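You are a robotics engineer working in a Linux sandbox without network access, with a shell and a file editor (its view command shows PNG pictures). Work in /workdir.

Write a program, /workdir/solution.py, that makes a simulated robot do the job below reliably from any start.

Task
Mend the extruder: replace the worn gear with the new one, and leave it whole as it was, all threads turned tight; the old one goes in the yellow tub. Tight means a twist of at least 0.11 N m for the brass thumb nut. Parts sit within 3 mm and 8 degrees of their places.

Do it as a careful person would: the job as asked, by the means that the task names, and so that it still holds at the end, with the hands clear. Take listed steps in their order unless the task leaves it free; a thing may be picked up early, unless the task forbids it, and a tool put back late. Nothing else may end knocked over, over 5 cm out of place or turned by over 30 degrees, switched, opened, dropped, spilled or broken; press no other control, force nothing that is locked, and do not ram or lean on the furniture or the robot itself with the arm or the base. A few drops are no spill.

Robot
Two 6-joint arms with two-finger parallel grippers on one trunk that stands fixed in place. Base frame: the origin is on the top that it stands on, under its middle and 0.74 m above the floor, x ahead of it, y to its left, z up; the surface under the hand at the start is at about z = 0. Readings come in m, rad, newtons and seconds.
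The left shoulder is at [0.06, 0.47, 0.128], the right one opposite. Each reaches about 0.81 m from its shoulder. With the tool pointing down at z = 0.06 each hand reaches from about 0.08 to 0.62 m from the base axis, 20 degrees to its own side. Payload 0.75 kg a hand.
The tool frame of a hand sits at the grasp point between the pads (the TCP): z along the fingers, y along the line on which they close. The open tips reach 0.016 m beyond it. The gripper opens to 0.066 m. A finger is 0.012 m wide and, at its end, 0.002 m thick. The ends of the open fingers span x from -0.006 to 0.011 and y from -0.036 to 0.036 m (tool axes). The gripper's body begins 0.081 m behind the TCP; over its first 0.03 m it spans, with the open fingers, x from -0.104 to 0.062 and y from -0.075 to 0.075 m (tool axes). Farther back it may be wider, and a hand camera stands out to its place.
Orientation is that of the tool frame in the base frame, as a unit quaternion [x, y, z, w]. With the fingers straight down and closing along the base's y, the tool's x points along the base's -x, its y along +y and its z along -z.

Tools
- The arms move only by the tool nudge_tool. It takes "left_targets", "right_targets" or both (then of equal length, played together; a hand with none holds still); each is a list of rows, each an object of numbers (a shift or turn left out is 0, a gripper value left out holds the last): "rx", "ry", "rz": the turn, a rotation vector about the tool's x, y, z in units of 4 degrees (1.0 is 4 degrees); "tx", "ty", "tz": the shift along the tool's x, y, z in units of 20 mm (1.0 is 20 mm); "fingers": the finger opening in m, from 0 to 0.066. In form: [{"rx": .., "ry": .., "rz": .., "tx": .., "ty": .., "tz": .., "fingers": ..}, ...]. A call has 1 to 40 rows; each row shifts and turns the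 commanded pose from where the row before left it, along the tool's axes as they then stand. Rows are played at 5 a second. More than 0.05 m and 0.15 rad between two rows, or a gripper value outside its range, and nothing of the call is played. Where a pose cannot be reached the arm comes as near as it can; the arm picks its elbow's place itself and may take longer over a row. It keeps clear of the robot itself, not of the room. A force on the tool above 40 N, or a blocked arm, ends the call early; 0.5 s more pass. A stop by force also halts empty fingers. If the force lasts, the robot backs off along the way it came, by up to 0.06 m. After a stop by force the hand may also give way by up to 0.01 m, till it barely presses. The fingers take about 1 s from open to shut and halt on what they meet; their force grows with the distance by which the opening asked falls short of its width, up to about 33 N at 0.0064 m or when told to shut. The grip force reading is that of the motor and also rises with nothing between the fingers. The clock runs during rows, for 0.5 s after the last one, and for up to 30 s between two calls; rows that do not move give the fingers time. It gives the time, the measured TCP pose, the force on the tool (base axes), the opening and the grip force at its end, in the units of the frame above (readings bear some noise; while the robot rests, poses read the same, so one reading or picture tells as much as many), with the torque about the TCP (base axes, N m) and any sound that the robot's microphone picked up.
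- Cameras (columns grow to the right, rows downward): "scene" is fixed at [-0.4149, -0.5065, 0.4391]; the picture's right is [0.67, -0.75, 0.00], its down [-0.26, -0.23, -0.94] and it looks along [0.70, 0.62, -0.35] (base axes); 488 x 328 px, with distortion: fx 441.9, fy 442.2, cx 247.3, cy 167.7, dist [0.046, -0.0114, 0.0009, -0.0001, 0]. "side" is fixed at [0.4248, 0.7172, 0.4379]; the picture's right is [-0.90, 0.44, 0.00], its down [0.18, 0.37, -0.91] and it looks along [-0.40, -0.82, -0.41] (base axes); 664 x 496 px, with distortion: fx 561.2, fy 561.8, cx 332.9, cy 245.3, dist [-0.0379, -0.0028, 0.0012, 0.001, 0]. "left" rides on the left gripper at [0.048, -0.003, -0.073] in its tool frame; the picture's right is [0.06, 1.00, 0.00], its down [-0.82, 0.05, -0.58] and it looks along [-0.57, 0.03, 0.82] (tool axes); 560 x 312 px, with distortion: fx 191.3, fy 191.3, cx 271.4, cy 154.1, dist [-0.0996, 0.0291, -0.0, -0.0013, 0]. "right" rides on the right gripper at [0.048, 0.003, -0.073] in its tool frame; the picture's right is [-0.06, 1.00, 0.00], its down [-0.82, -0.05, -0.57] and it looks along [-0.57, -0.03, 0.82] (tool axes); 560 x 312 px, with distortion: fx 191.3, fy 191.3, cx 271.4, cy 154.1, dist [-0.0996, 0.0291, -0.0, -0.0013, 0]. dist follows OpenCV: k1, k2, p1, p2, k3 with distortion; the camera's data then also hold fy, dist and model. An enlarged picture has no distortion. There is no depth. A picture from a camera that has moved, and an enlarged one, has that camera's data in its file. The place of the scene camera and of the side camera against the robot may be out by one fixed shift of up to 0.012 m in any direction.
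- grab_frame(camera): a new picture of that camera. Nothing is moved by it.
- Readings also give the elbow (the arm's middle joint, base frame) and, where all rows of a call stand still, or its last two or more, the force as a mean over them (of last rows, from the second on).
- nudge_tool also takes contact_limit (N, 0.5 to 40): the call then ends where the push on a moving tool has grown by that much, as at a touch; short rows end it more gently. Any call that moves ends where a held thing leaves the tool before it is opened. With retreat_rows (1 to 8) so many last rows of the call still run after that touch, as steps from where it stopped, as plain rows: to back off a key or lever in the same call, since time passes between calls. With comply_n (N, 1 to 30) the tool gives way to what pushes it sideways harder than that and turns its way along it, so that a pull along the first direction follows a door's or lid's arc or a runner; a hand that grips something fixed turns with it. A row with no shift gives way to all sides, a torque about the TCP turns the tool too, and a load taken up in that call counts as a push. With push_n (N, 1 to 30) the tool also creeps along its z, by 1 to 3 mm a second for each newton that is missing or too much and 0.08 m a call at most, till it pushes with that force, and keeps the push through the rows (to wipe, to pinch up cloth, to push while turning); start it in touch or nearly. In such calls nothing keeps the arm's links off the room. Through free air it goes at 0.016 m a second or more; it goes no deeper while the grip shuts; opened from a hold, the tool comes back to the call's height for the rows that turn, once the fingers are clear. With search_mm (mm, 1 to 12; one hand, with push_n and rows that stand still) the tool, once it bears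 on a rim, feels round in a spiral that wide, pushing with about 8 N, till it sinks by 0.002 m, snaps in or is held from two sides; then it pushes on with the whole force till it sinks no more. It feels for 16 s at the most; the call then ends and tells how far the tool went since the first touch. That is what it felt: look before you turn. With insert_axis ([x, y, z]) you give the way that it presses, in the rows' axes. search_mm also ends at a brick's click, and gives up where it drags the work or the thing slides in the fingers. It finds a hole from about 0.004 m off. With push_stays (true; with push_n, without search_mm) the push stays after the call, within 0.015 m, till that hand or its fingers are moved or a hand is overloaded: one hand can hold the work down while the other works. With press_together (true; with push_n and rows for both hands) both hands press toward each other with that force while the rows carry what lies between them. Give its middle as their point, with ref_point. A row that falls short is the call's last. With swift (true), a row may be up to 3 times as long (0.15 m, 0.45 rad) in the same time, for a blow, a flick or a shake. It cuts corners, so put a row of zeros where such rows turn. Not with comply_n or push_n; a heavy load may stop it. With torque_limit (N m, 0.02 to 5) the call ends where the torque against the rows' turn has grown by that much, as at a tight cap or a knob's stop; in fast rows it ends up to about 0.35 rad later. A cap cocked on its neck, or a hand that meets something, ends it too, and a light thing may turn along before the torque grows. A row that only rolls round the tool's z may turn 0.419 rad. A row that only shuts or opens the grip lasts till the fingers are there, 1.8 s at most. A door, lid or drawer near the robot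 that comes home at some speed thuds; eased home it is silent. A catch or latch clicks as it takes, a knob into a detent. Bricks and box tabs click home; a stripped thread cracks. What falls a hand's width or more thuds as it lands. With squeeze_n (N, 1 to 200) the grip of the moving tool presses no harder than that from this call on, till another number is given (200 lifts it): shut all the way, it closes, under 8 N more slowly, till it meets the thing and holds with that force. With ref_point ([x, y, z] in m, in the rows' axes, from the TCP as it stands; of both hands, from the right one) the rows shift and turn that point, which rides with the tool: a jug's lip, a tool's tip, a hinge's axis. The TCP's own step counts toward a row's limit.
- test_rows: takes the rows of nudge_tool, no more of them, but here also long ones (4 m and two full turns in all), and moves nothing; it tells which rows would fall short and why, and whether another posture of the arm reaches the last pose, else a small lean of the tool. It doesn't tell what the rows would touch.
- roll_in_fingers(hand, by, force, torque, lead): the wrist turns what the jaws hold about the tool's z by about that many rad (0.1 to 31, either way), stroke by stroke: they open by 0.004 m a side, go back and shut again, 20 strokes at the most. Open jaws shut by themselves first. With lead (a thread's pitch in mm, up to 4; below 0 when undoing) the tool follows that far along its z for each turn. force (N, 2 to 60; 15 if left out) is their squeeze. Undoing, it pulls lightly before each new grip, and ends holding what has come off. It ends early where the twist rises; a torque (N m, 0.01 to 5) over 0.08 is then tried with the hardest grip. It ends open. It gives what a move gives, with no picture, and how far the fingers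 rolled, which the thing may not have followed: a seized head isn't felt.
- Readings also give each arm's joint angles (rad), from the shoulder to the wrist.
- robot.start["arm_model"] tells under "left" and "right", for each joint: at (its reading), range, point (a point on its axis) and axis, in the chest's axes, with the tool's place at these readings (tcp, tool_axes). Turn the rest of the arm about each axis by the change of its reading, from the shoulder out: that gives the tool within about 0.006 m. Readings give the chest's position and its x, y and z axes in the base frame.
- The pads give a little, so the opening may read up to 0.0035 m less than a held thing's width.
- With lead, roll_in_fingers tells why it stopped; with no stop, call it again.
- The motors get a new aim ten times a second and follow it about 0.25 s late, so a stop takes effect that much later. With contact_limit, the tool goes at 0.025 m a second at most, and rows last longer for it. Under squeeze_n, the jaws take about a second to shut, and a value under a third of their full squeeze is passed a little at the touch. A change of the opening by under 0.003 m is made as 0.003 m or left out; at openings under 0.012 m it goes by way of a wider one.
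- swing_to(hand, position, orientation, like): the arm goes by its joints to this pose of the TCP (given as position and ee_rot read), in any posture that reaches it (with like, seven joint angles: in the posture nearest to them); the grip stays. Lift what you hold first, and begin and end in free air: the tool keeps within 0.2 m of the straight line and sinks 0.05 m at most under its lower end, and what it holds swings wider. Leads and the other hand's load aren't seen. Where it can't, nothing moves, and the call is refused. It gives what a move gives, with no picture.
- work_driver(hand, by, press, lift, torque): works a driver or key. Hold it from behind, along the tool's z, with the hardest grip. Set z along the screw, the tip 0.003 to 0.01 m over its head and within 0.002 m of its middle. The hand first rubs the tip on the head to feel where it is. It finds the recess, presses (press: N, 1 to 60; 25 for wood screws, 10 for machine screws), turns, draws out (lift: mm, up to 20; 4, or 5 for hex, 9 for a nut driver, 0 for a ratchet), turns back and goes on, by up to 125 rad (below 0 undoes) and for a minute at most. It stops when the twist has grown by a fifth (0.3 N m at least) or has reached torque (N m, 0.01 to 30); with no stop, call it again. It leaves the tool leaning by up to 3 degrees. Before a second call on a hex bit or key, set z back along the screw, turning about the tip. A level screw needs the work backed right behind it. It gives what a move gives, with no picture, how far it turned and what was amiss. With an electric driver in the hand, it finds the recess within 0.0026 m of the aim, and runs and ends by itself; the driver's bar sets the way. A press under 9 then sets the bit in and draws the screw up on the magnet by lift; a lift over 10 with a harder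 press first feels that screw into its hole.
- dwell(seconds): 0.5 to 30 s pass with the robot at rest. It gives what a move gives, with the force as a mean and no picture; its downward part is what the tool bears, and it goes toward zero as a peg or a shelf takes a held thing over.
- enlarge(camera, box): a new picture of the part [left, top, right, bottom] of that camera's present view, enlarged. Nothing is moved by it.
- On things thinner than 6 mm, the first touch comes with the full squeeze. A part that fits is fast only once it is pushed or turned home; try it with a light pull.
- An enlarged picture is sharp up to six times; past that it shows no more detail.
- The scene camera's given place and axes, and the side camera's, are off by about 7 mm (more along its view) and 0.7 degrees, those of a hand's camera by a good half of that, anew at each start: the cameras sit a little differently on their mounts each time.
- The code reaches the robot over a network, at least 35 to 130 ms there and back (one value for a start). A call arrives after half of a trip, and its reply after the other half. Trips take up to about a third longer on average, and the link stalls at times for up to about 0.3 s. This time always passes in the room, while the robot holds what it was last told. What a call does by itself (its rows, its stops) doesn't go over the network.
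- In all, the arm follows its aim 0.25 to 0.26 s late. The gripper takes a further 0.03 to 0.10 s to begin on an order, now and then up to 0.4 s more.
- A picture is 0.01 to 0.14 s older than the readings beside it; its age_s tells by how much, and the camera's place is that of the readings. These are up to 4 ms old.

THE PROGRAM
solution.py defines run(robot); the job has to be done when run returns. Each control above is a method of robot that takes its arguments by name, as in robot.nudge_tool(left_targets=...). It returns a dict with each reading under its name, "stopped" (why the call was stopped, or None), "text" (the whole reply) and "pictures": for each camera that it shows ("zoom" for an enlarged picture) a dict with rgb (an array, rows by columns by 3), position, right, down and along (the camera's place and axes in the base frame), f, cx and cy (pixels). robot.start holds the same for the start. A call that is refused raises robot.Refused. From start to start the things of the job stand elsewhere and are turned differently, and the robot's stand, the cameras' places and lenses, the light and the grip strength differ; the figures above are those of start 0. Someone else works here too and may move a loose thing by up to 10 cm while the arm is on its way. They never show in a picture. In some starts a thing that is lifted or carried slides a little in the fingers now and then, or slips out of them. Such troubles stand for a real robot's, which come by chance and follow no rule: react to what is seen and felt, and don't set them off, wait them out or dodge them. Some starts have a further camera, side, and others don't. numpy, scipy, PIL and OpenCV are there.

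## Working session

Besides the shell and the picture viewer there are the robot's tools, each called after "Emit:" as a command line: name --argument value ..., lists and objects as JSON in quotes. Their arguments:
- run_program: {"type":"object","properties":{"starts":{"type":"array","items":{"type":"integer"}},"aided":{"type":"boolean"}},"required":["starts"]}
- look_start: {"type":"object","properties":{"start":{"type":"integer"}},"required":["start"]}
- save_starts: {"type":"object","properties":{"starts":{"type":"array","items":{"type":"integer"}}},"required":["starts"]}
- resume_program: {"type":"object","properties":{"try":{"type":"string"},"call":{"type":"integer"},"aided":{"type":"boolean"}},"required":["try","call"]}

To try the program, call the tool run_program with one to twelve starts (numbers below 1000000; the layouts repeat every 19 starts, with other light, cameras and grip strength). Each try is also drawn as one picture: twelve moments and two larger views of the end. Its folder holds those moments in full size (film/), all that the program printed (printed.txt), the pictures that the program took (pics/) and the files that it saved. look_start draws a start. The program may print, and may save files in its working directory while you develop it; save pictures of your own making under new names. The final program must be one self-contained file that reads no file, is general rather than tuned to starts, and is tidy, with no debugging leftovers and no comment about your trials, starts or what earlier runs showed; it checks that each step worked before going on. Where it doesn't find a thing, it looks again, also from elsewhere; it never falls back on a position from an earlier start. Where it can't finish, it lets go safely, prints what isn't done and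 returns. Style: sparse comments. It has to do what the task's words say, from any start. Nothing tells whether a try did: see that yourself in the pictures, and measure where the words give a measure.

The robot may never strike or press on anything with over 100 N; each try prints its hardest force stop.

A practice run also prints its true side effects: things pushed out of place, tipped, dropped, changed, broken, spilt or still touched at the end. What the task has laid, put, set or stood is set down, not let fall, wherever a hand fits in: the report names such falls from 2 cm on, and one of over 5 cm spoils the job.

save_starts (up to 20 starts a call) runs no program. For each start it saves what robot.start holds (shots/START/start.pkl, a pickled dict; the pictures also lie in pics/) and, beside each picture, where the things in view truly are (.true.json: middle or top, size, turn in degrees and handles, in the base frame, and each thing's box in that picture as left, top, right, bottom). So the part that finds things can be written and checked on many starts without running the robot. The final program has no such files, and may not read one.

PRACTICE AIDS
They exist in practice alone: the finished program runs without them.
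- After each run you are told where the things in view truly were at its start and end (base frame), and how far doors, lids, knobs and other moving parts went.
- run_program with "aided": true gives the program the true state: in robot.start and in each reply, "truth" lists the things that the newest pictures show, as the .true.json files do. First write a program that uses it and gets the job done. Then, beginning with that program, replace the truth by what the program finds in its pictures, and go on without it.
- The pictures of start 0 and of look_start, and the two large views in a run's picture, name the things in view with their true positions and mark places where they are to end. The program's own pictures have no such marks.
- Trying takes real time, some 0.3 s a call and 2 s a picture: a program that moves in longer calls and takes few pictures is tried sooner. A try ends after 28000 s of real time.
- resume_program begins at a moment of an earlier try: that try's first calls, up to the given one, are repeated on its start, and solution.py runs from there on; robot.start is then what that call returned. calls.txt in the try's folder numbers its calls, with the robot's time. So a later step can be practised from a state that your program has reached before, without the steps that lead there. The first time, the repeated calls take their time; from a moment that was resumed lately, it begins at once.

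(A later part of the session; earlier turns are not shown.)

View /workdir/runs/046_start165/film.png

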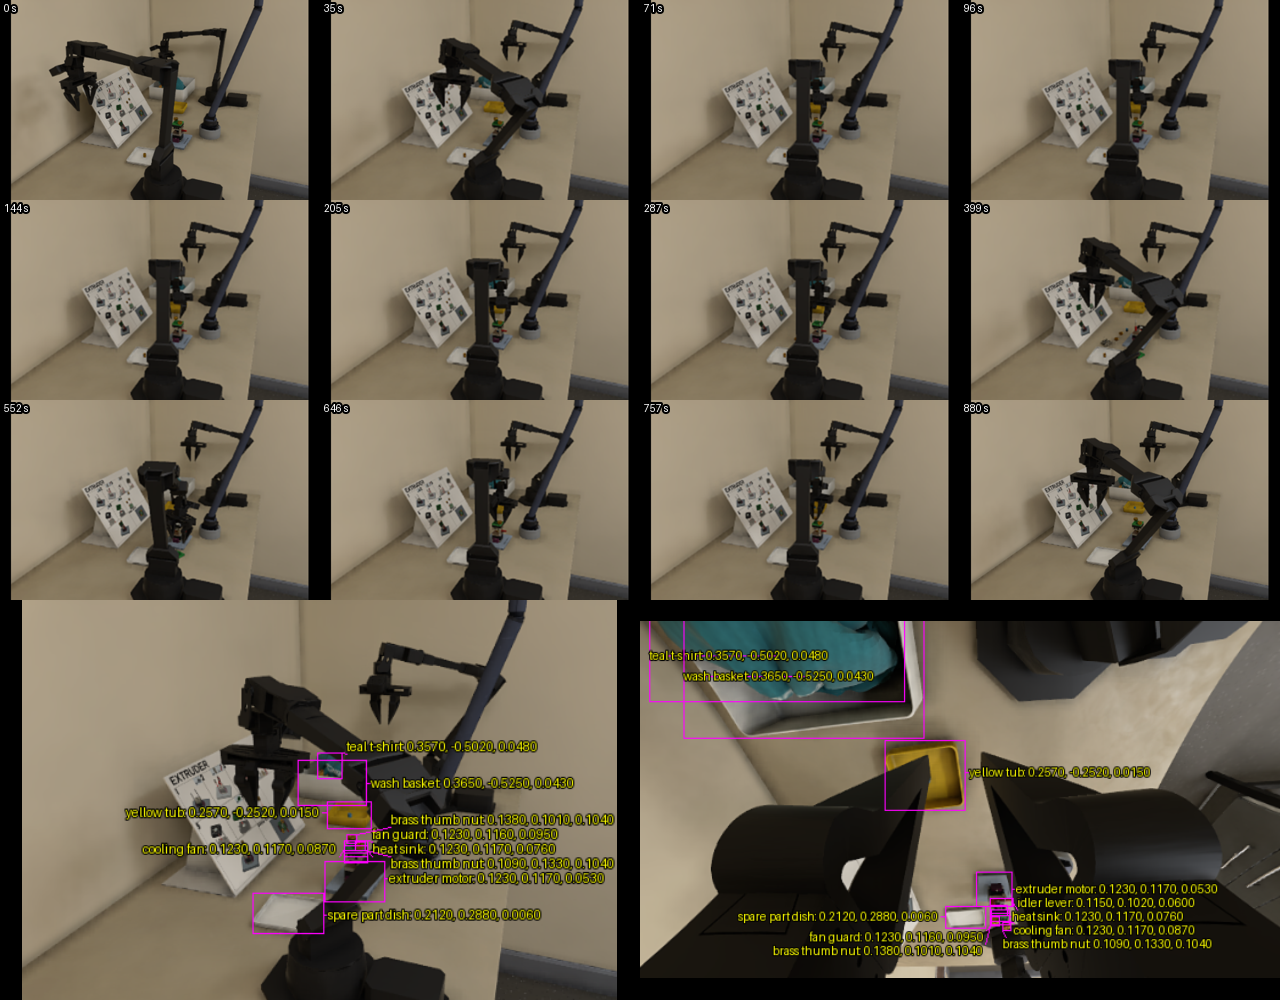

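View /workdir/runs/046_start162/film.png

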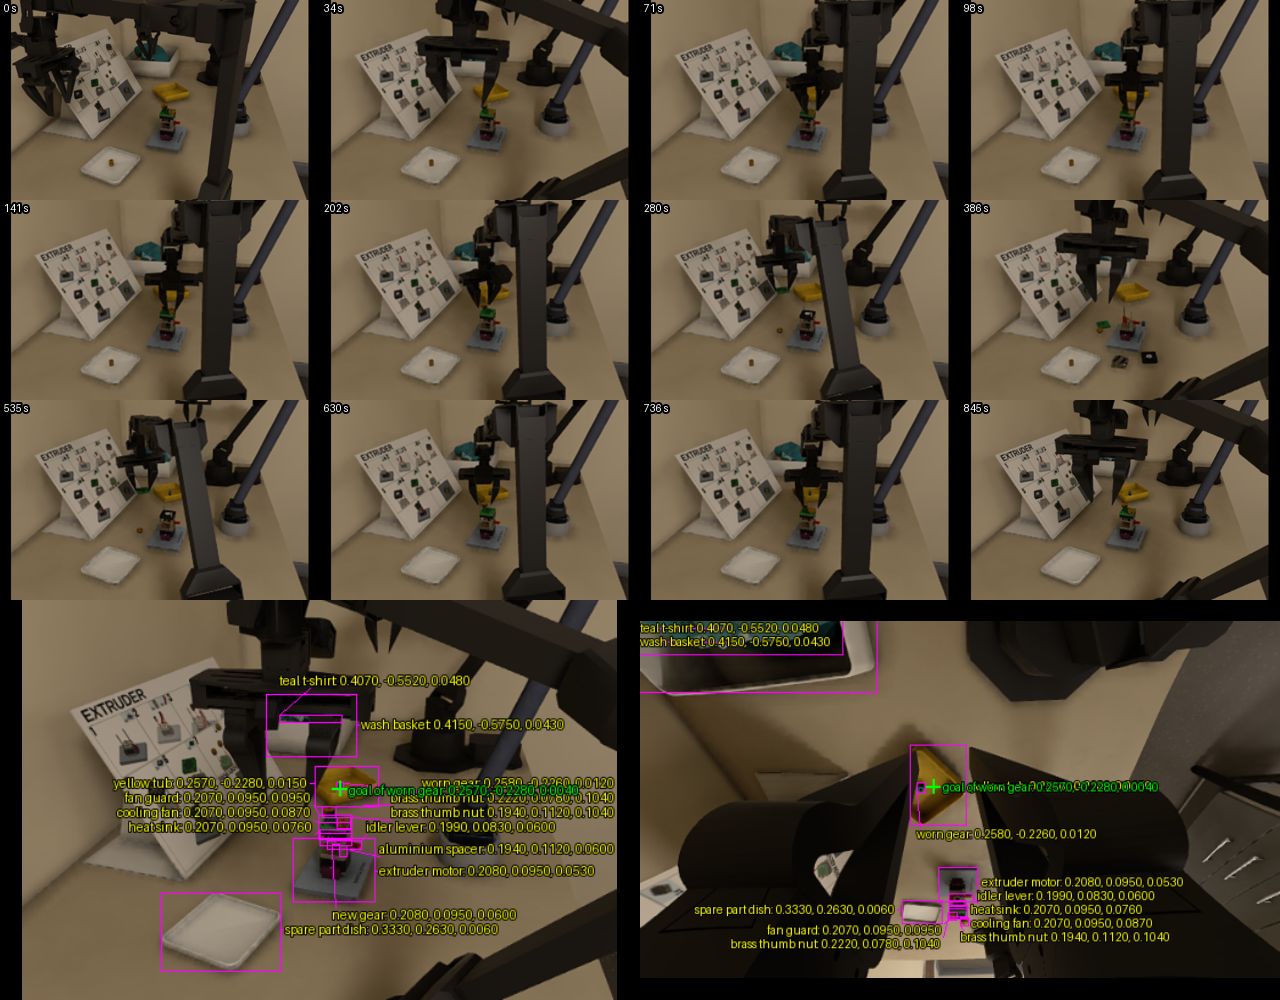

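```bash
cd /workdir && sed -n 837,1467p solution.py
```

```text
# ---------------------------------------------------------------- the job

TRAVEL, STANDOFF = 150.0, 55.0
LOOKOUTS = [(200, 220), (200, 390), (110, 250), (290, 250)]
STROKE, THREAD, PITCH, SEAT = 330.0, 2200.0, 0.7, 98.0
DITHER = [(0, 0), (0, 0), (1.2, 0), (-1.2, 0), (0, 1.2), (0, -1.2)]
TIGHT = ((1, 0.25), (3, 0.17), (8, 0.135))
PINCH, TIPPING = 13.0, 41.0
TILTS = [turn(a) @ turn(tilt, ACROSS) @ turn(-a)
         for tilt, step in ((0, 360), (22, 60), (45, 45)) for a in range(0, 360, step)]

# Doubts of a guessed pose: across, up (mm), tilt, yaw (degrees).
UNKNOWN, ROUGH, NEARBY, CLOSE = (24, 15, 4, 90), (18, 4, 1, 12), (8, 3, 0.6, 3), (5, 2, 0.4, 2)
HELD_PLATE, HELD_ROUND = (3, 2.5, 4, 1), (2.25, 2.5, 0.3, 0)


class Part:
    """A part, its home on the stand and how it is gripped.

    `place` is where it lies loose, `model` that one of its faces which is up, `failed` the grips that missed it."""

    def __init__(self, faces, home, grip, width, opening, forward=3.0, aside=0.0):
        self.faces, self.model, self.name, self.home = faces, faces[0], faces[0].name, home
        self.grip, self.width, self.opening, self.forward, self.aside = grip, width, opening, forward, aside
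        self.place, self.lost, self.failed = None, False, []

    def grasp(self, bearing=0.0, lean=0.0):
        """The tool's pose on the part, leaning forward about the point that the fingers pinch."""
        pinch = shift(z=self.grip - PINCH + 0.05 * abs(lean))
        return turn(bearing) @ pinch @ turn(lean, ACROSS) @ shift(self.forward, 0, PINCH) @ FLIP

    def tool_at(self, t, heading, above=0.0):
        """The tool's pose for gripping the part at t; the heading is in the room."""
        return t @ shift(z=above) @ self.grasp(heading - yaw_of(t))


class Nut(Part):
    """A thumb nut; `out` is how far it is turned up from its seat, `idle` the twists of its free run."""

    def __init__(self, stud):
        super().__init__([NUT], shift(*stud, SEAT), 21.5, 18.6, 38, forward=0)
        self.out, self.idle = 0.0, []

    def set_out(self, degrees):
        self.out = degrees
        self.home[2, 3] = SEAT + np.clip(degrees, 0, THREAD) / 360 * PITCH


class Job:
    def __init__(self, robot):
        self.arms = [Arm(robot, side) for side in ("left", "right")]
        self.nuts = [Nut(stud) for stud in STUDS]
        self.plates = [Part([SINK, SINK_BACK], shift(z=70), 18, 41, 58),
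                       Part([FAN, FAN_BACK], shift(z=82), 18.5, 41.4, 58), Part([GUARD], shift(z=92), 17.8, 41.4, 58)]
        self.worn, self.new = [Part([model], shift(z=52), 24, 11.2, 24, aside=33) for model in (WORN, NEW)]
        self.mounted = [self.worn] + self.plates + self.nuts
        self.parts = self.mounted + [self.new]
        self.table, self.bad_spots = Table(), []
        self.stand = self.dish = self.tub = self.relay = None
        self.active = self.arms[0]

    # ---- moving

    def use(self, arm):
        """Only one hand at a time works over the table."""
        if self.active is not arm:
            self.park(self.active)
        self.active = arm

    def park(self, arm):
        self.travel(arm, downward((200, 390 * arm.sign, 280), -90 * arm.sign))

    def rise(self, arm):
        if arm.tool[2, 3] < TRAVEL - 4:
            arm.move(arm.above(arm.tool, TRAVEL), step=10)

    def travel(self, arm, target):
        """Up, across above everything, and down."""
        way = []
        if apart(arm.tool, target) > 12 or np.linalg.norm(to_vec(inv(arm.tool) @ target)[3:]) > 0.26:
            self.rise(arm)
            arm.unwind(target)
            if target[2, 3] < TRAVEL - 4:
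                way = [arm.above(target, TRAVEL)]
        for t in way + [target]:
            arm.move(t, step=25 if t[2, 3] > TRAVEL - 5 else 10)

    def over(self, t, heading, back, height):
        return shift(*t[:2, 3], height) @ turn(heading) @ shift(-back) @ FLIP

    def facing(self, arm, t, period=180):
        """The heading along t's x that suits the arm best."""
        natural = arm.heading_to(t[:3, 3])
        return natural + wrap(yaw_of(t) - natural, period)

    # ---- looking

    def stand_model(self):
        return stand_model([(part.model, part.home) for part in self.mounted])

    def sight(self, arm, model, guess, doubt, hiding=()):
        view = arm.look(apply(guess, model.corners(doubt[0] + 3)))
        return match(view, model, guess, doubt, arm.load_boxes() + list(hiding))

    def candidates(self, arm, model, guess, radius, first=()):
        """Likely poses round the guess, from one viewpoint after another."""
        heading = arm.heading_to(guess[:3, 3])
        near = [self.over(guess, heading + aside, back, 250)
                for aside, back in ((0, 100), (0, 20), (0, 170), (60, 70), (-60, 70), (0, -50))]
        yaws = np.arange(0, model.period or 1, 10)
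        for viewpoint in list(first) + near + self.lookouts(arm):
            if arm.reaches(viewpoint):
                self.travel(arm, viewpoint)
                view = arm.look(apply(guess, model.corners(radius)))
                found = search(view, upright(guess), model.outline, radius, model.step, yaws, 6)
                yield from (t for score, t in found if score > 0.25)

    def find(self, arm, model, guess, radius, doubt=ROUGH, allowed=lambda t: True, first=()):
        for t in filter(allowed, self.candidates(arm, model, guess, radius, first)):
            seen = self.sight(arm, model, t, doubt)
            if seen is not None:
                return nearest_turn(seen, yaw_of(guess), model.period)
        raise Trouble(f"the {model.name} is nowhere to be seen")

    def see_loose(self, arm, part, doubt):
        """Updates the place of a loose part; tells whether it was seen."""
        tilted = tilt_of(part.place) > 0.01
        seen = self.sight(arm, part.model, part.place, (*doubt[:2], 5, 8) if tilted else doubt, self.solids(part))
        if seen is not None:
            part.place = seen if tilted else upright(seen)
        return seen is not None

    def examine(self, arm, part, guess, across):
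        """Whether the part is seen near the guess, where a plate may lie tilted or upside down."""
        view, solids = arm.look(apply(guess, part.model.corners(across + 8))), self.solids(part)
        tilts, doubt = (TILTS, (across, 8, 10, 90)) if part.model.period else (TILTS[:1], (across, 8, 1, 0))
        for model in part.faces:
            middle = shift(z=model.height / 2)
            fits = [fit_near(view, model, guess @ middle @ tilt @ inv(middle), doubt, solids) for tilt in tilts]
            for share, seen in sorted(fits, key=lambda fit: -fit[0]):
                corners = apply(seen, model.corners())
                rests = -10 < min(corners[:, 2].min(), gaps_to(solids, corners).min()) < 10
                fits_face = share > 0.8 and (model is part.faces[0] or is_plain(view, model, seen))
                if fits_face and rests and gaps_to(solids, corners.mean(0)) > -2:
                    part.model = model
                    part.place = nearest_turn(seen if model.period else upright(seen), yaw_of(part.place), model.period)
                    return True
        return False

    def lookouts(self, arm):
        return [downward((x, y * arm.sign, 280), -90 * arm.sign) for x, y in LOOKOUTS]

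    def see_stand(self, arm, doubt=NEARBY):
        """Updates the stand's pose from where the hand is; tells whether it was seen."""
        guess = self.stand
        if arm.load:
            # A held part hides too much to tell the stand's height and tilt.
            guess = shift(*apply(guess, (0, 0, 50))[:2]) @ turn(yaw_of(guess))
            doubt = (doubt[0], 0.6, 0.15, doubt[3])
        seen = self.sight(arm, self.stand_model(), guess, doubt)
        if seen is not None:
            self.stand = seen if arm.load else arm.level(seen)
        return seen is not None

    def go_to_stand(self, arm, pose_for):
        """Travels to a pose that depends on the stand's, until the stand is seen where it was expected."""
        self.use(arm)
        for _ in range(4):
            before = self.stand
            self.travel(arm, pose_for())
            if not self.see_stand(arm, ROUGH):
                self.stand = self.find(arm, self.stand_model(), self.stand, 130, (18, 4, 1, 90))
            elif apart(before, self.stand) < 8:
                return
        raise Trouble("the extruder doesn't stay in its place")

    def calibrate(self, arm):
        for lookout in self.lookouts(arm)[1:]:
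            self.travel(arm, lookout)
            if arm.calibrate():
                return
        raise Trouble(f"the {arm.side} camera doesn't show the fingertips")

    def survey(self):
        for arm in self.arms:
            self.park(arm)
        for arm in self.arms:
            self.calibrate(arm)
            first = self.stand
            guess, radius = (shift(220, 0), 210) if first is None else (first, 110)
            seen = self.find(arm, self.stand_model(), guess, radius, UNKNOWN, first=self.lookouts(arm)[:1])
            self.stand = arm.level(seen)
            for aside in (40, -40, 0):
                heading = arm.heading_to(self.stand[:3, 3]) + aside
                viewpoint = self.over(self.stand, heading, 60, 200)
                viewpoint = viewpoint if arm.reaches(viewpoint) else self.over(self.stand, heading, 140, 200)
                if arm.reaches(viewpoint):
                    self.travel(arm, viewpoint)
                    self.see_stand(arm, (24, 8, 3, 8))
            if first is not None and apart(first, self.stand) < 30:
                self.stand = arm.rebase(first[:2, 3] - self.stand[:2, 3]) @ self.stand
            self.table.low |= self.table.box(self.stand, (80, 65))
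            for lookout in self.lookouts(arm)[:2]:
                self.travel(arm, lookout)
                self.table.add_view(arm.picture())
        self.dish, self.tub = self.find_tray(DISH), self.find_tray(TUB)
        self.new.place = self.dish @ shift(z=4)
        if not all(arm.works_at(self.stand) for arm in self.arms):
            self.relay = self.spot_for(self.new, self.arms)

    def find_tray(self, model):
        for arm in self.arms[::1 if model is DISH else -1]:
            self.use(arm)
            try:
                seen = self.find(arm, model, shift(220, 250 * arm.sign), 200, first=self.lookouts(arm)[1::-1],
                                 allowed=lambda t: apart(t, self.stand) > 80)
            except Trouble:
                continue
            self.table.low |= self.table.box(seen, 80)
            return upright(seen)
        raise Trouble(f"the {model.name} is nowhere to be seen")

    # ---- room for the hand

    def solids(self, part):
        """Boxes round the stand, the trays' walls and all parts but this one."""
        boxes = [(self.stand, low, high) for low, high in STAND_SOLIDS]
        boxes += [(tray @ turn(side), (54, -61, 0), (61, 61, model.height))
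                  for tray, model in ((self.dish, DISH), (self.tub, TUB)) for side in range(0, 360, 90)]
        return boxes + [other.model.box(self.stand @ other.home if other in self.mounted else other.place)
                        for other in self.parts if other is not part]

    def room(self, part, tools):
        """The room to spare round the open hand at each pose, and that between its body and unknown things."""
        solids, tall = self.solids(part), self.table.tall()
        tips, body = [(np.c_[points, np.ones(len(points))] @ np.transpose(tools, (0, 2, 1)))[..., :3]
                      for points in hand_points(part.opening)]
        gaps = [gaps_to(solids, tips, 3), self.table.gaps(tall, tips), gaps_to(solids, body), body[..., 2],
                np.linalg.norm(body[..., :2], axis=-1) - TRUNK]
        return np.hstack(gaps).min(1) - 7, self.table.gaps(tall, body).min(1) - 7

    def gets_at(self, arm, tool):
        """Whether the hand reaches the pose, and those from which it comes to it."""
        return all(arm.reaches(shift(z=up) @ t) for t in (tool, tool @ shift(z=-STANDOFF - 15))
                   for up in (0, max(TRAVEL - t[2, 3], 0)))

    def spot_for(self, part, arms, leans=()):
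        """A bare place near the stand which these hands reach, the first of them also at these leans."""
        table, arm = self.table, arms[0]
        taken = ~table.bare & table.low | table.box(self.dish, 62) | table.box(self.tub, 62)
        if self.relay is not None and arm is arms[-1]:
            taken |= table.disc(self.relay, 32)
        for spot in self.bad_spots if leans else ():
            taken |= table.disc(spot, 10)
        points = table.points[::3, ::3].reshape(-1, 3)
        points = points[(table.gaps(taken | table.tall(), points) > part.model.half + 8)
                        & (gaps_to(self.solids(part), points) > 1.3 * part.model.half + 5)]
        spots = [(shift(*p) @ turn(arm.heading_to(p) + aside), aside) for p in points
                 if all(hand.works_at(shift(*p)) for hand in arms) for aside in range(-90, 91, 30)]
        grasps = [part.grasp(0, lean) for lean in {0, arm.lean, *leans}]
        if spots:
            near, far = np.min([self.room(part, [t @ grasp for t, _ in spots]) for grasp in grasps], axis=0)
            cost = [apart(t, self.stand) + 0.3 * abs(aside) + 500 * (t[0, 3] < TRUNK) for t, aside in spots]
            cost += 1000 * (far < 0) + 10 * bool(leans) * (35 - far).clip(0) - 12 * np.minimum(near, far).clip(max=10)
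            for i in np.argsort(cost):
                if near[i] > 0 and far[i] > -30 and all(self.gets_at(arm, spots[i][0] @ grasp) for grasp in grasps):
                    return spots[i][0]
        raise Trouble(f"no free place for the {part.name}")

    def grasp_for(self, part, preferred):
        """The hand and the grasp that best get at the loose part, if possible those used on the stand."""
        usual = self.facing(preferred, self.stand) - yaw_of(self.stand)
        ways = grid_of((0, 15, -15, 30, -30), np.arange(0, 360, 90 if part.model.period else 15))
        grasps = [part.grasp(usual + bearing, lean) for lean, bearing in ways]
        tools = part.place @ np.array(grasps)
        near, far = self.room(part, tools)
        merit = np.interp(near, (-20, 0, 6), (-100, 0, 9)) + np.interp(far, (-50, -15, 12), (-80, -5, 4))
        merit -= 0.15 * np.abs(ways[:, 0]) + 10 * tools[:, 2, 2]
        for tool in part.failed:
            merit -= 30 * (np.abs(tools - tool) < (0.35, 0.35, 0.35, 25)).all((1, 2))
        options = []
        for arm in self.arms:
            asides = np.abs(wrap(np.array([yaw_of(t @ FLIP) for t in tools]) - arm.heading_to(part.place[:3, 3])))
            own = merit - 0.04 * asides - 30 * (asides > 125) + 15 * (arm is preferred and arm.works_at(part.place))
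            own[0] += 20 * bool(arm is preferred and part.model.period and near[0] > -3)
            options += [(own[i], arm, i) for i in np.flatnonzero((asides < 160) & (near > -20) & (far > -50))]
        for _, arm, i in sorted(options, key=lambda option: -option[0]):
< truncated lines 288-298 >
...ngers(part.opening)
            return False
        held = inv(arm.tool) @ at
        held[1, 3] = 0
        arm.load, arm.held = part, held
        return True

    def release(self, arm):
        part, at = arm.load, upright(arm.tool @ arm.held)
        arm.fingers(part.opening)
        arm.load, part.place = None, at

    def check_load(self, arm):
        """Looks how the part sits in the fingers, where it may have slid."""
        model, guess = arm.load.model, arm.tool @ arm.held
        view = arm.look(apply(guess, model.corners(8)))
        seen = match(view, model, guess, HELD_PLATE if model.period else HELD_ROUND, heights=spread(7.5, 2.5))
        if seen is not None:
            arm.held = inv(arm.tool) @ seen

    def take_off(self, arm, part):
        """Takes a plate or the gear off the stand."""
        grasp = part.grasp(self.facing(arm, self.stand) + part.aside - yaw_of(self.stand))
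        tool = lambda above: self.stand @ part.home @ shift(z=above) @ grasp
        arm.fingers(part.opening)
        for _ in range(3):
            self.go_to_stand(arm, lambda: tool(TRAVEL - part.home[2, 3] - part.grip))
            arm.move(tool(16), step=10)
            if not self.see_stand(arm):
                continue
            arm.settle(tool(13), 1.2)
            arm.descend(tool(0))
            if self.grip(arm, part, self.stand @ part.home):
                self.mounted.remove(part)
                arm.move(shift(z=(STUD_TOP if part.model.period else SHAFT_TOP) + 6 - part.home[2, 3]) @ arm.tool,
                         step=3, free=False)
                return
        raise Trouble(f"the {part.name} can't be gripped")

    def lower(self, arm, at):
        """Brings the held part to rest at that pose and lets it go."""
        rest = at @ inv(arm.held)
        arm.move(shift(z=12) @ rest, step=12)
        arm.move(shift(z=-3) @ rest, step=3, free=False)
        self.release(arm)

    def set_down(self, arm, spot):
        """Sets the held part down; the spot's x is the hand's heading."""
        part = arm.load
        self.travel(arm, shift(z=TRAVEL - part.grip - spot[2, 3]) @ spot @ part.grasp(0, arm.lean))
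        self.check_load(arm)
        self.lower(arm, nearest_turn(spot, yaw_of(arm.tool @ arm.held), 0))
        arm.move(shift(z=30) @ arm.tool, step=8)
        self.see_loose(arm, part, NEARBY)

    def pick_up(self, arm, part, grasp):
        """Takes a part that lies loose."""
        self.use(arm)
        arm.fingers(part.opening)
        tool = lambda above: part.place @ shift(z=above) @ grasp
        top = part.model.height
        part.lost, part.failed = True, part.failed + [tool(0)]
        self.travel(arm, tool(top + 6) @ shift(z=-STANDOFF))
        if self.see_loose(arm, part, ROUGH):
            arm.move(tool(top + 6), step=10)
            if self.see_loose(arm, part, NEARBY):
                arm.settle(tool(top + 2), 1.2)
                arm.descend(tool(0))
                if self.grip(arm, part, part.place):
                    part.lost, part.failed = False, []
                    arm.move(shift(z=30) @ arm.tool, step=8)
                    return self.check_load(arm)
        raise Trouble(f"the {part.name} can't be picked up")

    def turn_over(self, arm):
        """Tips the held plate onto its edge, takes a new grip, and tips it on to its other face."""
        part, half, middle = arm.load, arm.load.model.half, arm.load.model.height / 2
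        spot = self.spot_for(part, [arm], (TIPPING, TIPPING - 90))
        self.bad_spots.append(spot)
        self.set_down(arm, spot)
        part.place = nearest_turn(part.place, yaw_of(spot), 90)
        self.pick_up(arm, part, part.grasp(0, TIPPING))
        flat, part.lost = part.place, True
        standing = flat @ shift(z=half) @ turn(-90, ACROSS) @ shift(z=-middle)
        self.lower(arm, standing)
        anew = flat @ shift(z=half - 9) @ part.grasp(0, TIPPING)
        arm.move(shift(z=5) @ anew, step=10)
        arm.settle(anew, 1.5)
        if self.grip(arm, part, standing):
            arm.move(shift(z=20) @ arm.tool, step=8)
            self.lower(arm, flat @ shift(z=2 * middle + 4) @ FLIP)
            self.bad_spots.pop()

    def turn_on_stand(self, arm, part):
        """How the held part is to be turned: a plate as it was, or else half round; a round one to suit the hand."""
        tool = self.stand @ part.home @ inv(arm.held)
        if not part.model.period:
            return turn(self.facing(arm, self.stand) + part.aside - yaw_of(tool @ FLIP))
        aside = abs(wrap(yaw_of(tool @ FLIP) - arm.heading_to(self.stand[:3, 3])))
        return turn(0 if aside < 90 or aside < 140 and self.gets_at(arm, tool) else 180)

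    def put_on(self, arm, part):
        """Lowers the held part over the studs or the shaft and lets it go."""
        tip = SHAFT_TOP if part.model is NEW else STUD_TOP
        rest, turned = part.home[2, 3], self.turn_on_stand(arm, part)

        def tool(height):
            return self.stand @ shift(*part.home[:2, 3] + offset, height) @ turned @ inv(arm.held)

        def sinks(height, below):
            arm.move(tool(height), step=3, free=False)
            if part.model.period:
                self.check_load(arm)
            at = (inv(self.stand) @ arm.tool @ arm.held)[:3, 3]
            return at[2] < below and np.linalg.norm(at[:2] - part.home[:2, 3]) < 3

        for attempt, offset in enumerate(2 * DITHER):
            self.go_to_stand(arm, lambda: tool(TRAVEL - part.grip))
            arm.move(tool(tip + 8), step=10)
            self.check_load(arm)
            if not self.see_stand(arm, CLOSE) or not arm.settle(tool(tip + 3), 0.7, 1.5):
                continue
            if part.model is NUT:
                seated = sinks(tip - 5.5, tip - 2.8 + 0.12 * attempt)
            else:
                seated = any(sinks(tip - depth, tip - 3.5) for depth in (5.5, 8)) and sinks(rest - 2, rest + 2.5)
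            if seated:
                return self.leave_at_home(arm, part)
        raise Trouble(f"the {part.name} doesn't go on")

    def leave_at_home(self, arm, part):
        self.release(arm)
        arm.move(shift(z=20) @ arm.tool, step=8)
        if not self.is_home(arm, part):
            part.lost = True
            raise Trouble(f"the {part.name} isn't in its place")

    def is_home(self, arm, part):
        """Whether the part is seen in its place on the stand, where it is then counted."""
        others = [other for other in self.mounted if other is not part]
        self.mounted = others + [part]
        self.see_stand(arm)
        home = self.stand @ part.home
        seen = self.sight(arm, part.model, home, NEARBY)
        if seen is None or apart(seen, home) > 3 or abs(seen[2, 3] - home[2, 3]) > 5:
            self.mounted = others
            return False
        return True

    # ---- nuts

    def wind(self, arm, nut, start):
        """Rolls the open hand to the start of a stroke and grips the nut."""
        arm.send(arm.rest_rows() + [{"fingers": nut.opening / 1000}] + arm.roll_rows(start - arm.roll))
        arm.load = None
        for _ in range(4):
            if not self.see_stand(arm):
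                self.above_nut(arm, nut)
                arm.send(arm.rest_rows() + arm.roll_rows(start - arm.roll))
                continue
            target = nut.tool_at(self.stand @ nut.home, yaw_of(arm.tool @ FLIP), (SEAT - nut.home[2, 3]) / 4)
            if arm.tool[2, 3] > target[2, 3] + 15:
                arm.move(shift(z=10) @ target, step=8)
                continue
            arm.settle(target @ shift(0.5), 0.85)
            if self.grip(arm, nut, self.stand @ nut.home):
                return
        raise Trouble("the thumb nut can't be gripped")

    def above_nut(self, arm, nut):
        arm.fingers(nut.opening)
        self.go_to_stand(arm, lambda: nut.tool_at(self.stand @ nut.home, self.facing(arm, self.stand), 28))

    def unscrew(self, arm, nut):
        """Turns the nut until it can be lifted off."""
        self.above_nut(arm, nut)
        for _ in range(11):
            self.wind(arm, nut, STROKE / 2)
            arm.send(arm.roll_rows(-STROKE))
            nut.set_out(nut.out + STROKE)
            if nut.out > THREAD:
                before = arm.tool[2, 3]
                arm.move(shift(z=3) @ arm.tool, step=2, free=False)
                if arm.tool[2, 3] > before + 1.5:
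                    self.mounted.remove(nut)
                    nut.set_out(THREAD)
                    arm.move(shift(z=12) @ arm.tool, step=4)
                    return
        raise Trouble("a thumb nut doesn't come off")

    def screw_on(self, arm, nut):
        """Turns the nut down until the twist stays well above that of its free run."""
        self.above_nut(arm, nut)
        for _ in range(12):
            self.wind(arm, nut, -STROKE / 2)
            arm.move(shift(z=-2) @ arm.tool, step=2, free=False)
            end, twists = nut.out - STROKE, [0.0]
            while nut.out > end:
                step = min(5 if twists[-1] > 0.05 else max(nut.out - 300, 12), nut.out - end)
                arm.send(arm.roll_rows(step))
                nut.set_out(nut.out - step)
                twists.append(-arm.twist - np.median(nut.idle) if len(nut.idle) >= 4 else 0.0)
                if twists[-1] < 0.05:
                    nut.idle.append(-arm.twist)
                if any(len(twists) > n and min(np.mean(twists[-n:]), twists[-1] + 0.03) > level for n, level in TIGHT):
                    nut.set_out(0.0)
                    return self.leave_at_home(arm, nut)
        raise Trouble("a thumb nut doesn't turn tight")

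    # ---- the steps

    def nearest(self, t):
        return min(self.arms, key=lambda arm: arm.distance_to(t[:3, 3]))

    def recover(self, arm, part):
        """Finds a part that isn't where it should be: on the stand, then in ever wider circles."""
        last, part.model = part.place, part.faces[0]
        arm.fingers(part.opening)
        self.rise(arm)
        if apart(last, self.stand) < 45:
            for aside, back in ((part.aside, 0), (part.aside, 25), (-40, 0)):
                heading = self.facing(arm, self.stand) + aside
                self.travel(arm, self.over(self.stand @ part.home, heading, back, TRAVEL + 15))
                if self.is_home(arm, part) or self.examine(arm, part, self.stand @ shift(z=part.home[2, 3] + 6), 18):
                    return
        for radius in (130, 320):
            for hand in sorted(self.arms, key=lambda hand: hand is not arm):
                self.use(hand)
                solids, tall = self.solids(part), self.table.tall()
                for t in self.candidates(hand, part.faces[-1], shift(*last[:2, 3], 5), radius):
                    free = gaps_to(solids, t[:3, 3] + 10 * UP * (apart(t, self.stand) < 85)) > -2
                    if free and self.table.gaps(tall, t[:3, 3]) > -10 and self.examine(hand, part, t, 9):
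                        return
        raise Lost(f"the {part.name} is nowhere to be seen")

    def locate(self, part):
        if part.lost:
            self.recover(self.active, part)
            part.lost = False

    def let_go(self, arm):
        if arm.load in self.mounted:
            self.release(arm)
        elif arm.load:
            self.set_down(arm, self.spot_for(arm.load, [arm]))

    def persist(self, step, part):
        """Does the step, and begins it anew after a slip or a failure."""
        for tries_left in range(7, -1, -1):
            try:
                self.let_go(self.active)
                self.locate(part)
                return step(part)
            except Trouble as trouble:
                if isinstance(trouble, Lost) or not tries_left:
                    raise

    def fetch(self, part, arm):
        """Gets the part squarely into that hand, if need be by way of the other and the table."""
        for _ in range(6):
            if part in self.mounted:
                first = arm if arm.works_at(self.stand) else self.nearest(self.stand)
                (self.unscrew if part.model is NUT else self.take_off)(first, part)
            else:
                first, grasp = self.grasp_for(part, arm)
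                self.pick_up(first, part, grasp)
            if part.model is not part.faces[0]:
                self.turn_over(first)
                self.locate(part)
            elif first is not arm or first.lean:
                self.set_down(first, self.spot_for(part, [first] if first.lean else [first, arm]))
            else:
                return
        raise Trouble(f"the {part.name} is out of reach")

    def lay_aside(self, part):
        arm = self.nearest(self.stand)
        self.fetch(part, arm)
        self.let_go(arm)

    def see_tub(self, arm):
        self.travel(arm, self.over(self.tub, arm.heading_to(self.tub[:3, 3]), 90, TRAVEL))
        seen = self.sight(arm, TUB, self.tub, ROUGH)
        self.tub = upright(self.find(arm, TUB, self.tub, 120) if seen is None else seen)

    def discard(self, part):
        arm = self.nearest(self.tub)
        for _ in range(4):
            if part not in self.mounted and np.abs((inv(self.tub) @ part.place)[:2, 3]).max() < 55:
                return
            self.fetch(part, arm)
            self.see_tub(arm)
            self.set_down(arm, shift(*self.tub[:2, 3], 4) @ turn(arm.heading_to(self.tub[:3, 3])))
            self.see_tub(arm)
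        raise Trouble(f"the {part.name} doesn't stay in the tub")

    def mount(self, part):
        arm = self.nearest(self.stand)
        if part not in self.mounted:
            if not arm.works_at(part.place) and self.nearest(part.place).works_at(self.stand):
                arm = self.nearest(part.place)
            self.fetch(part, arm)
            self.put_on(arm, part)
        if part.model is NUT:
            self.screw_on(arm, part)

    def steps(self):
        """What is to be done, in words and as a call."""
        plan = [("take off the {}", self.lay_aside, part) for part in self.nuts + self.plates[::-1]]
        plan += [("put the {} in the tub", self.discard, self.worn)]
        plan += [("fit the {}", self.mount, part) for part in [self.new] + self.plates + self.nuts[::-1]]
        return [("look round", self.survey)] + [(words.format(part.name), partial(self.persist, step, part))
                                                for words, step, part in plan]

    def withdraw(self):
        """Sets down what is still held and takes the hands away."""
        self.let_go(self.active)
        for arm in self.arms:
            self.park(arm)


def run(robot):
    job = Job(robot)
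    steps = job.steps()
    try:
        while steps:
            steps[0][1]()
            del steps[0]
    except Exception as trouble:
        print(f"Stopped: {trouble}. Not done: {'; '.join(words for words, _ in steps)}.")
    try:
        job.withdraw()
    except Exception as trouble:
        print(f"The hand isn't clear: {trouble}.")
```

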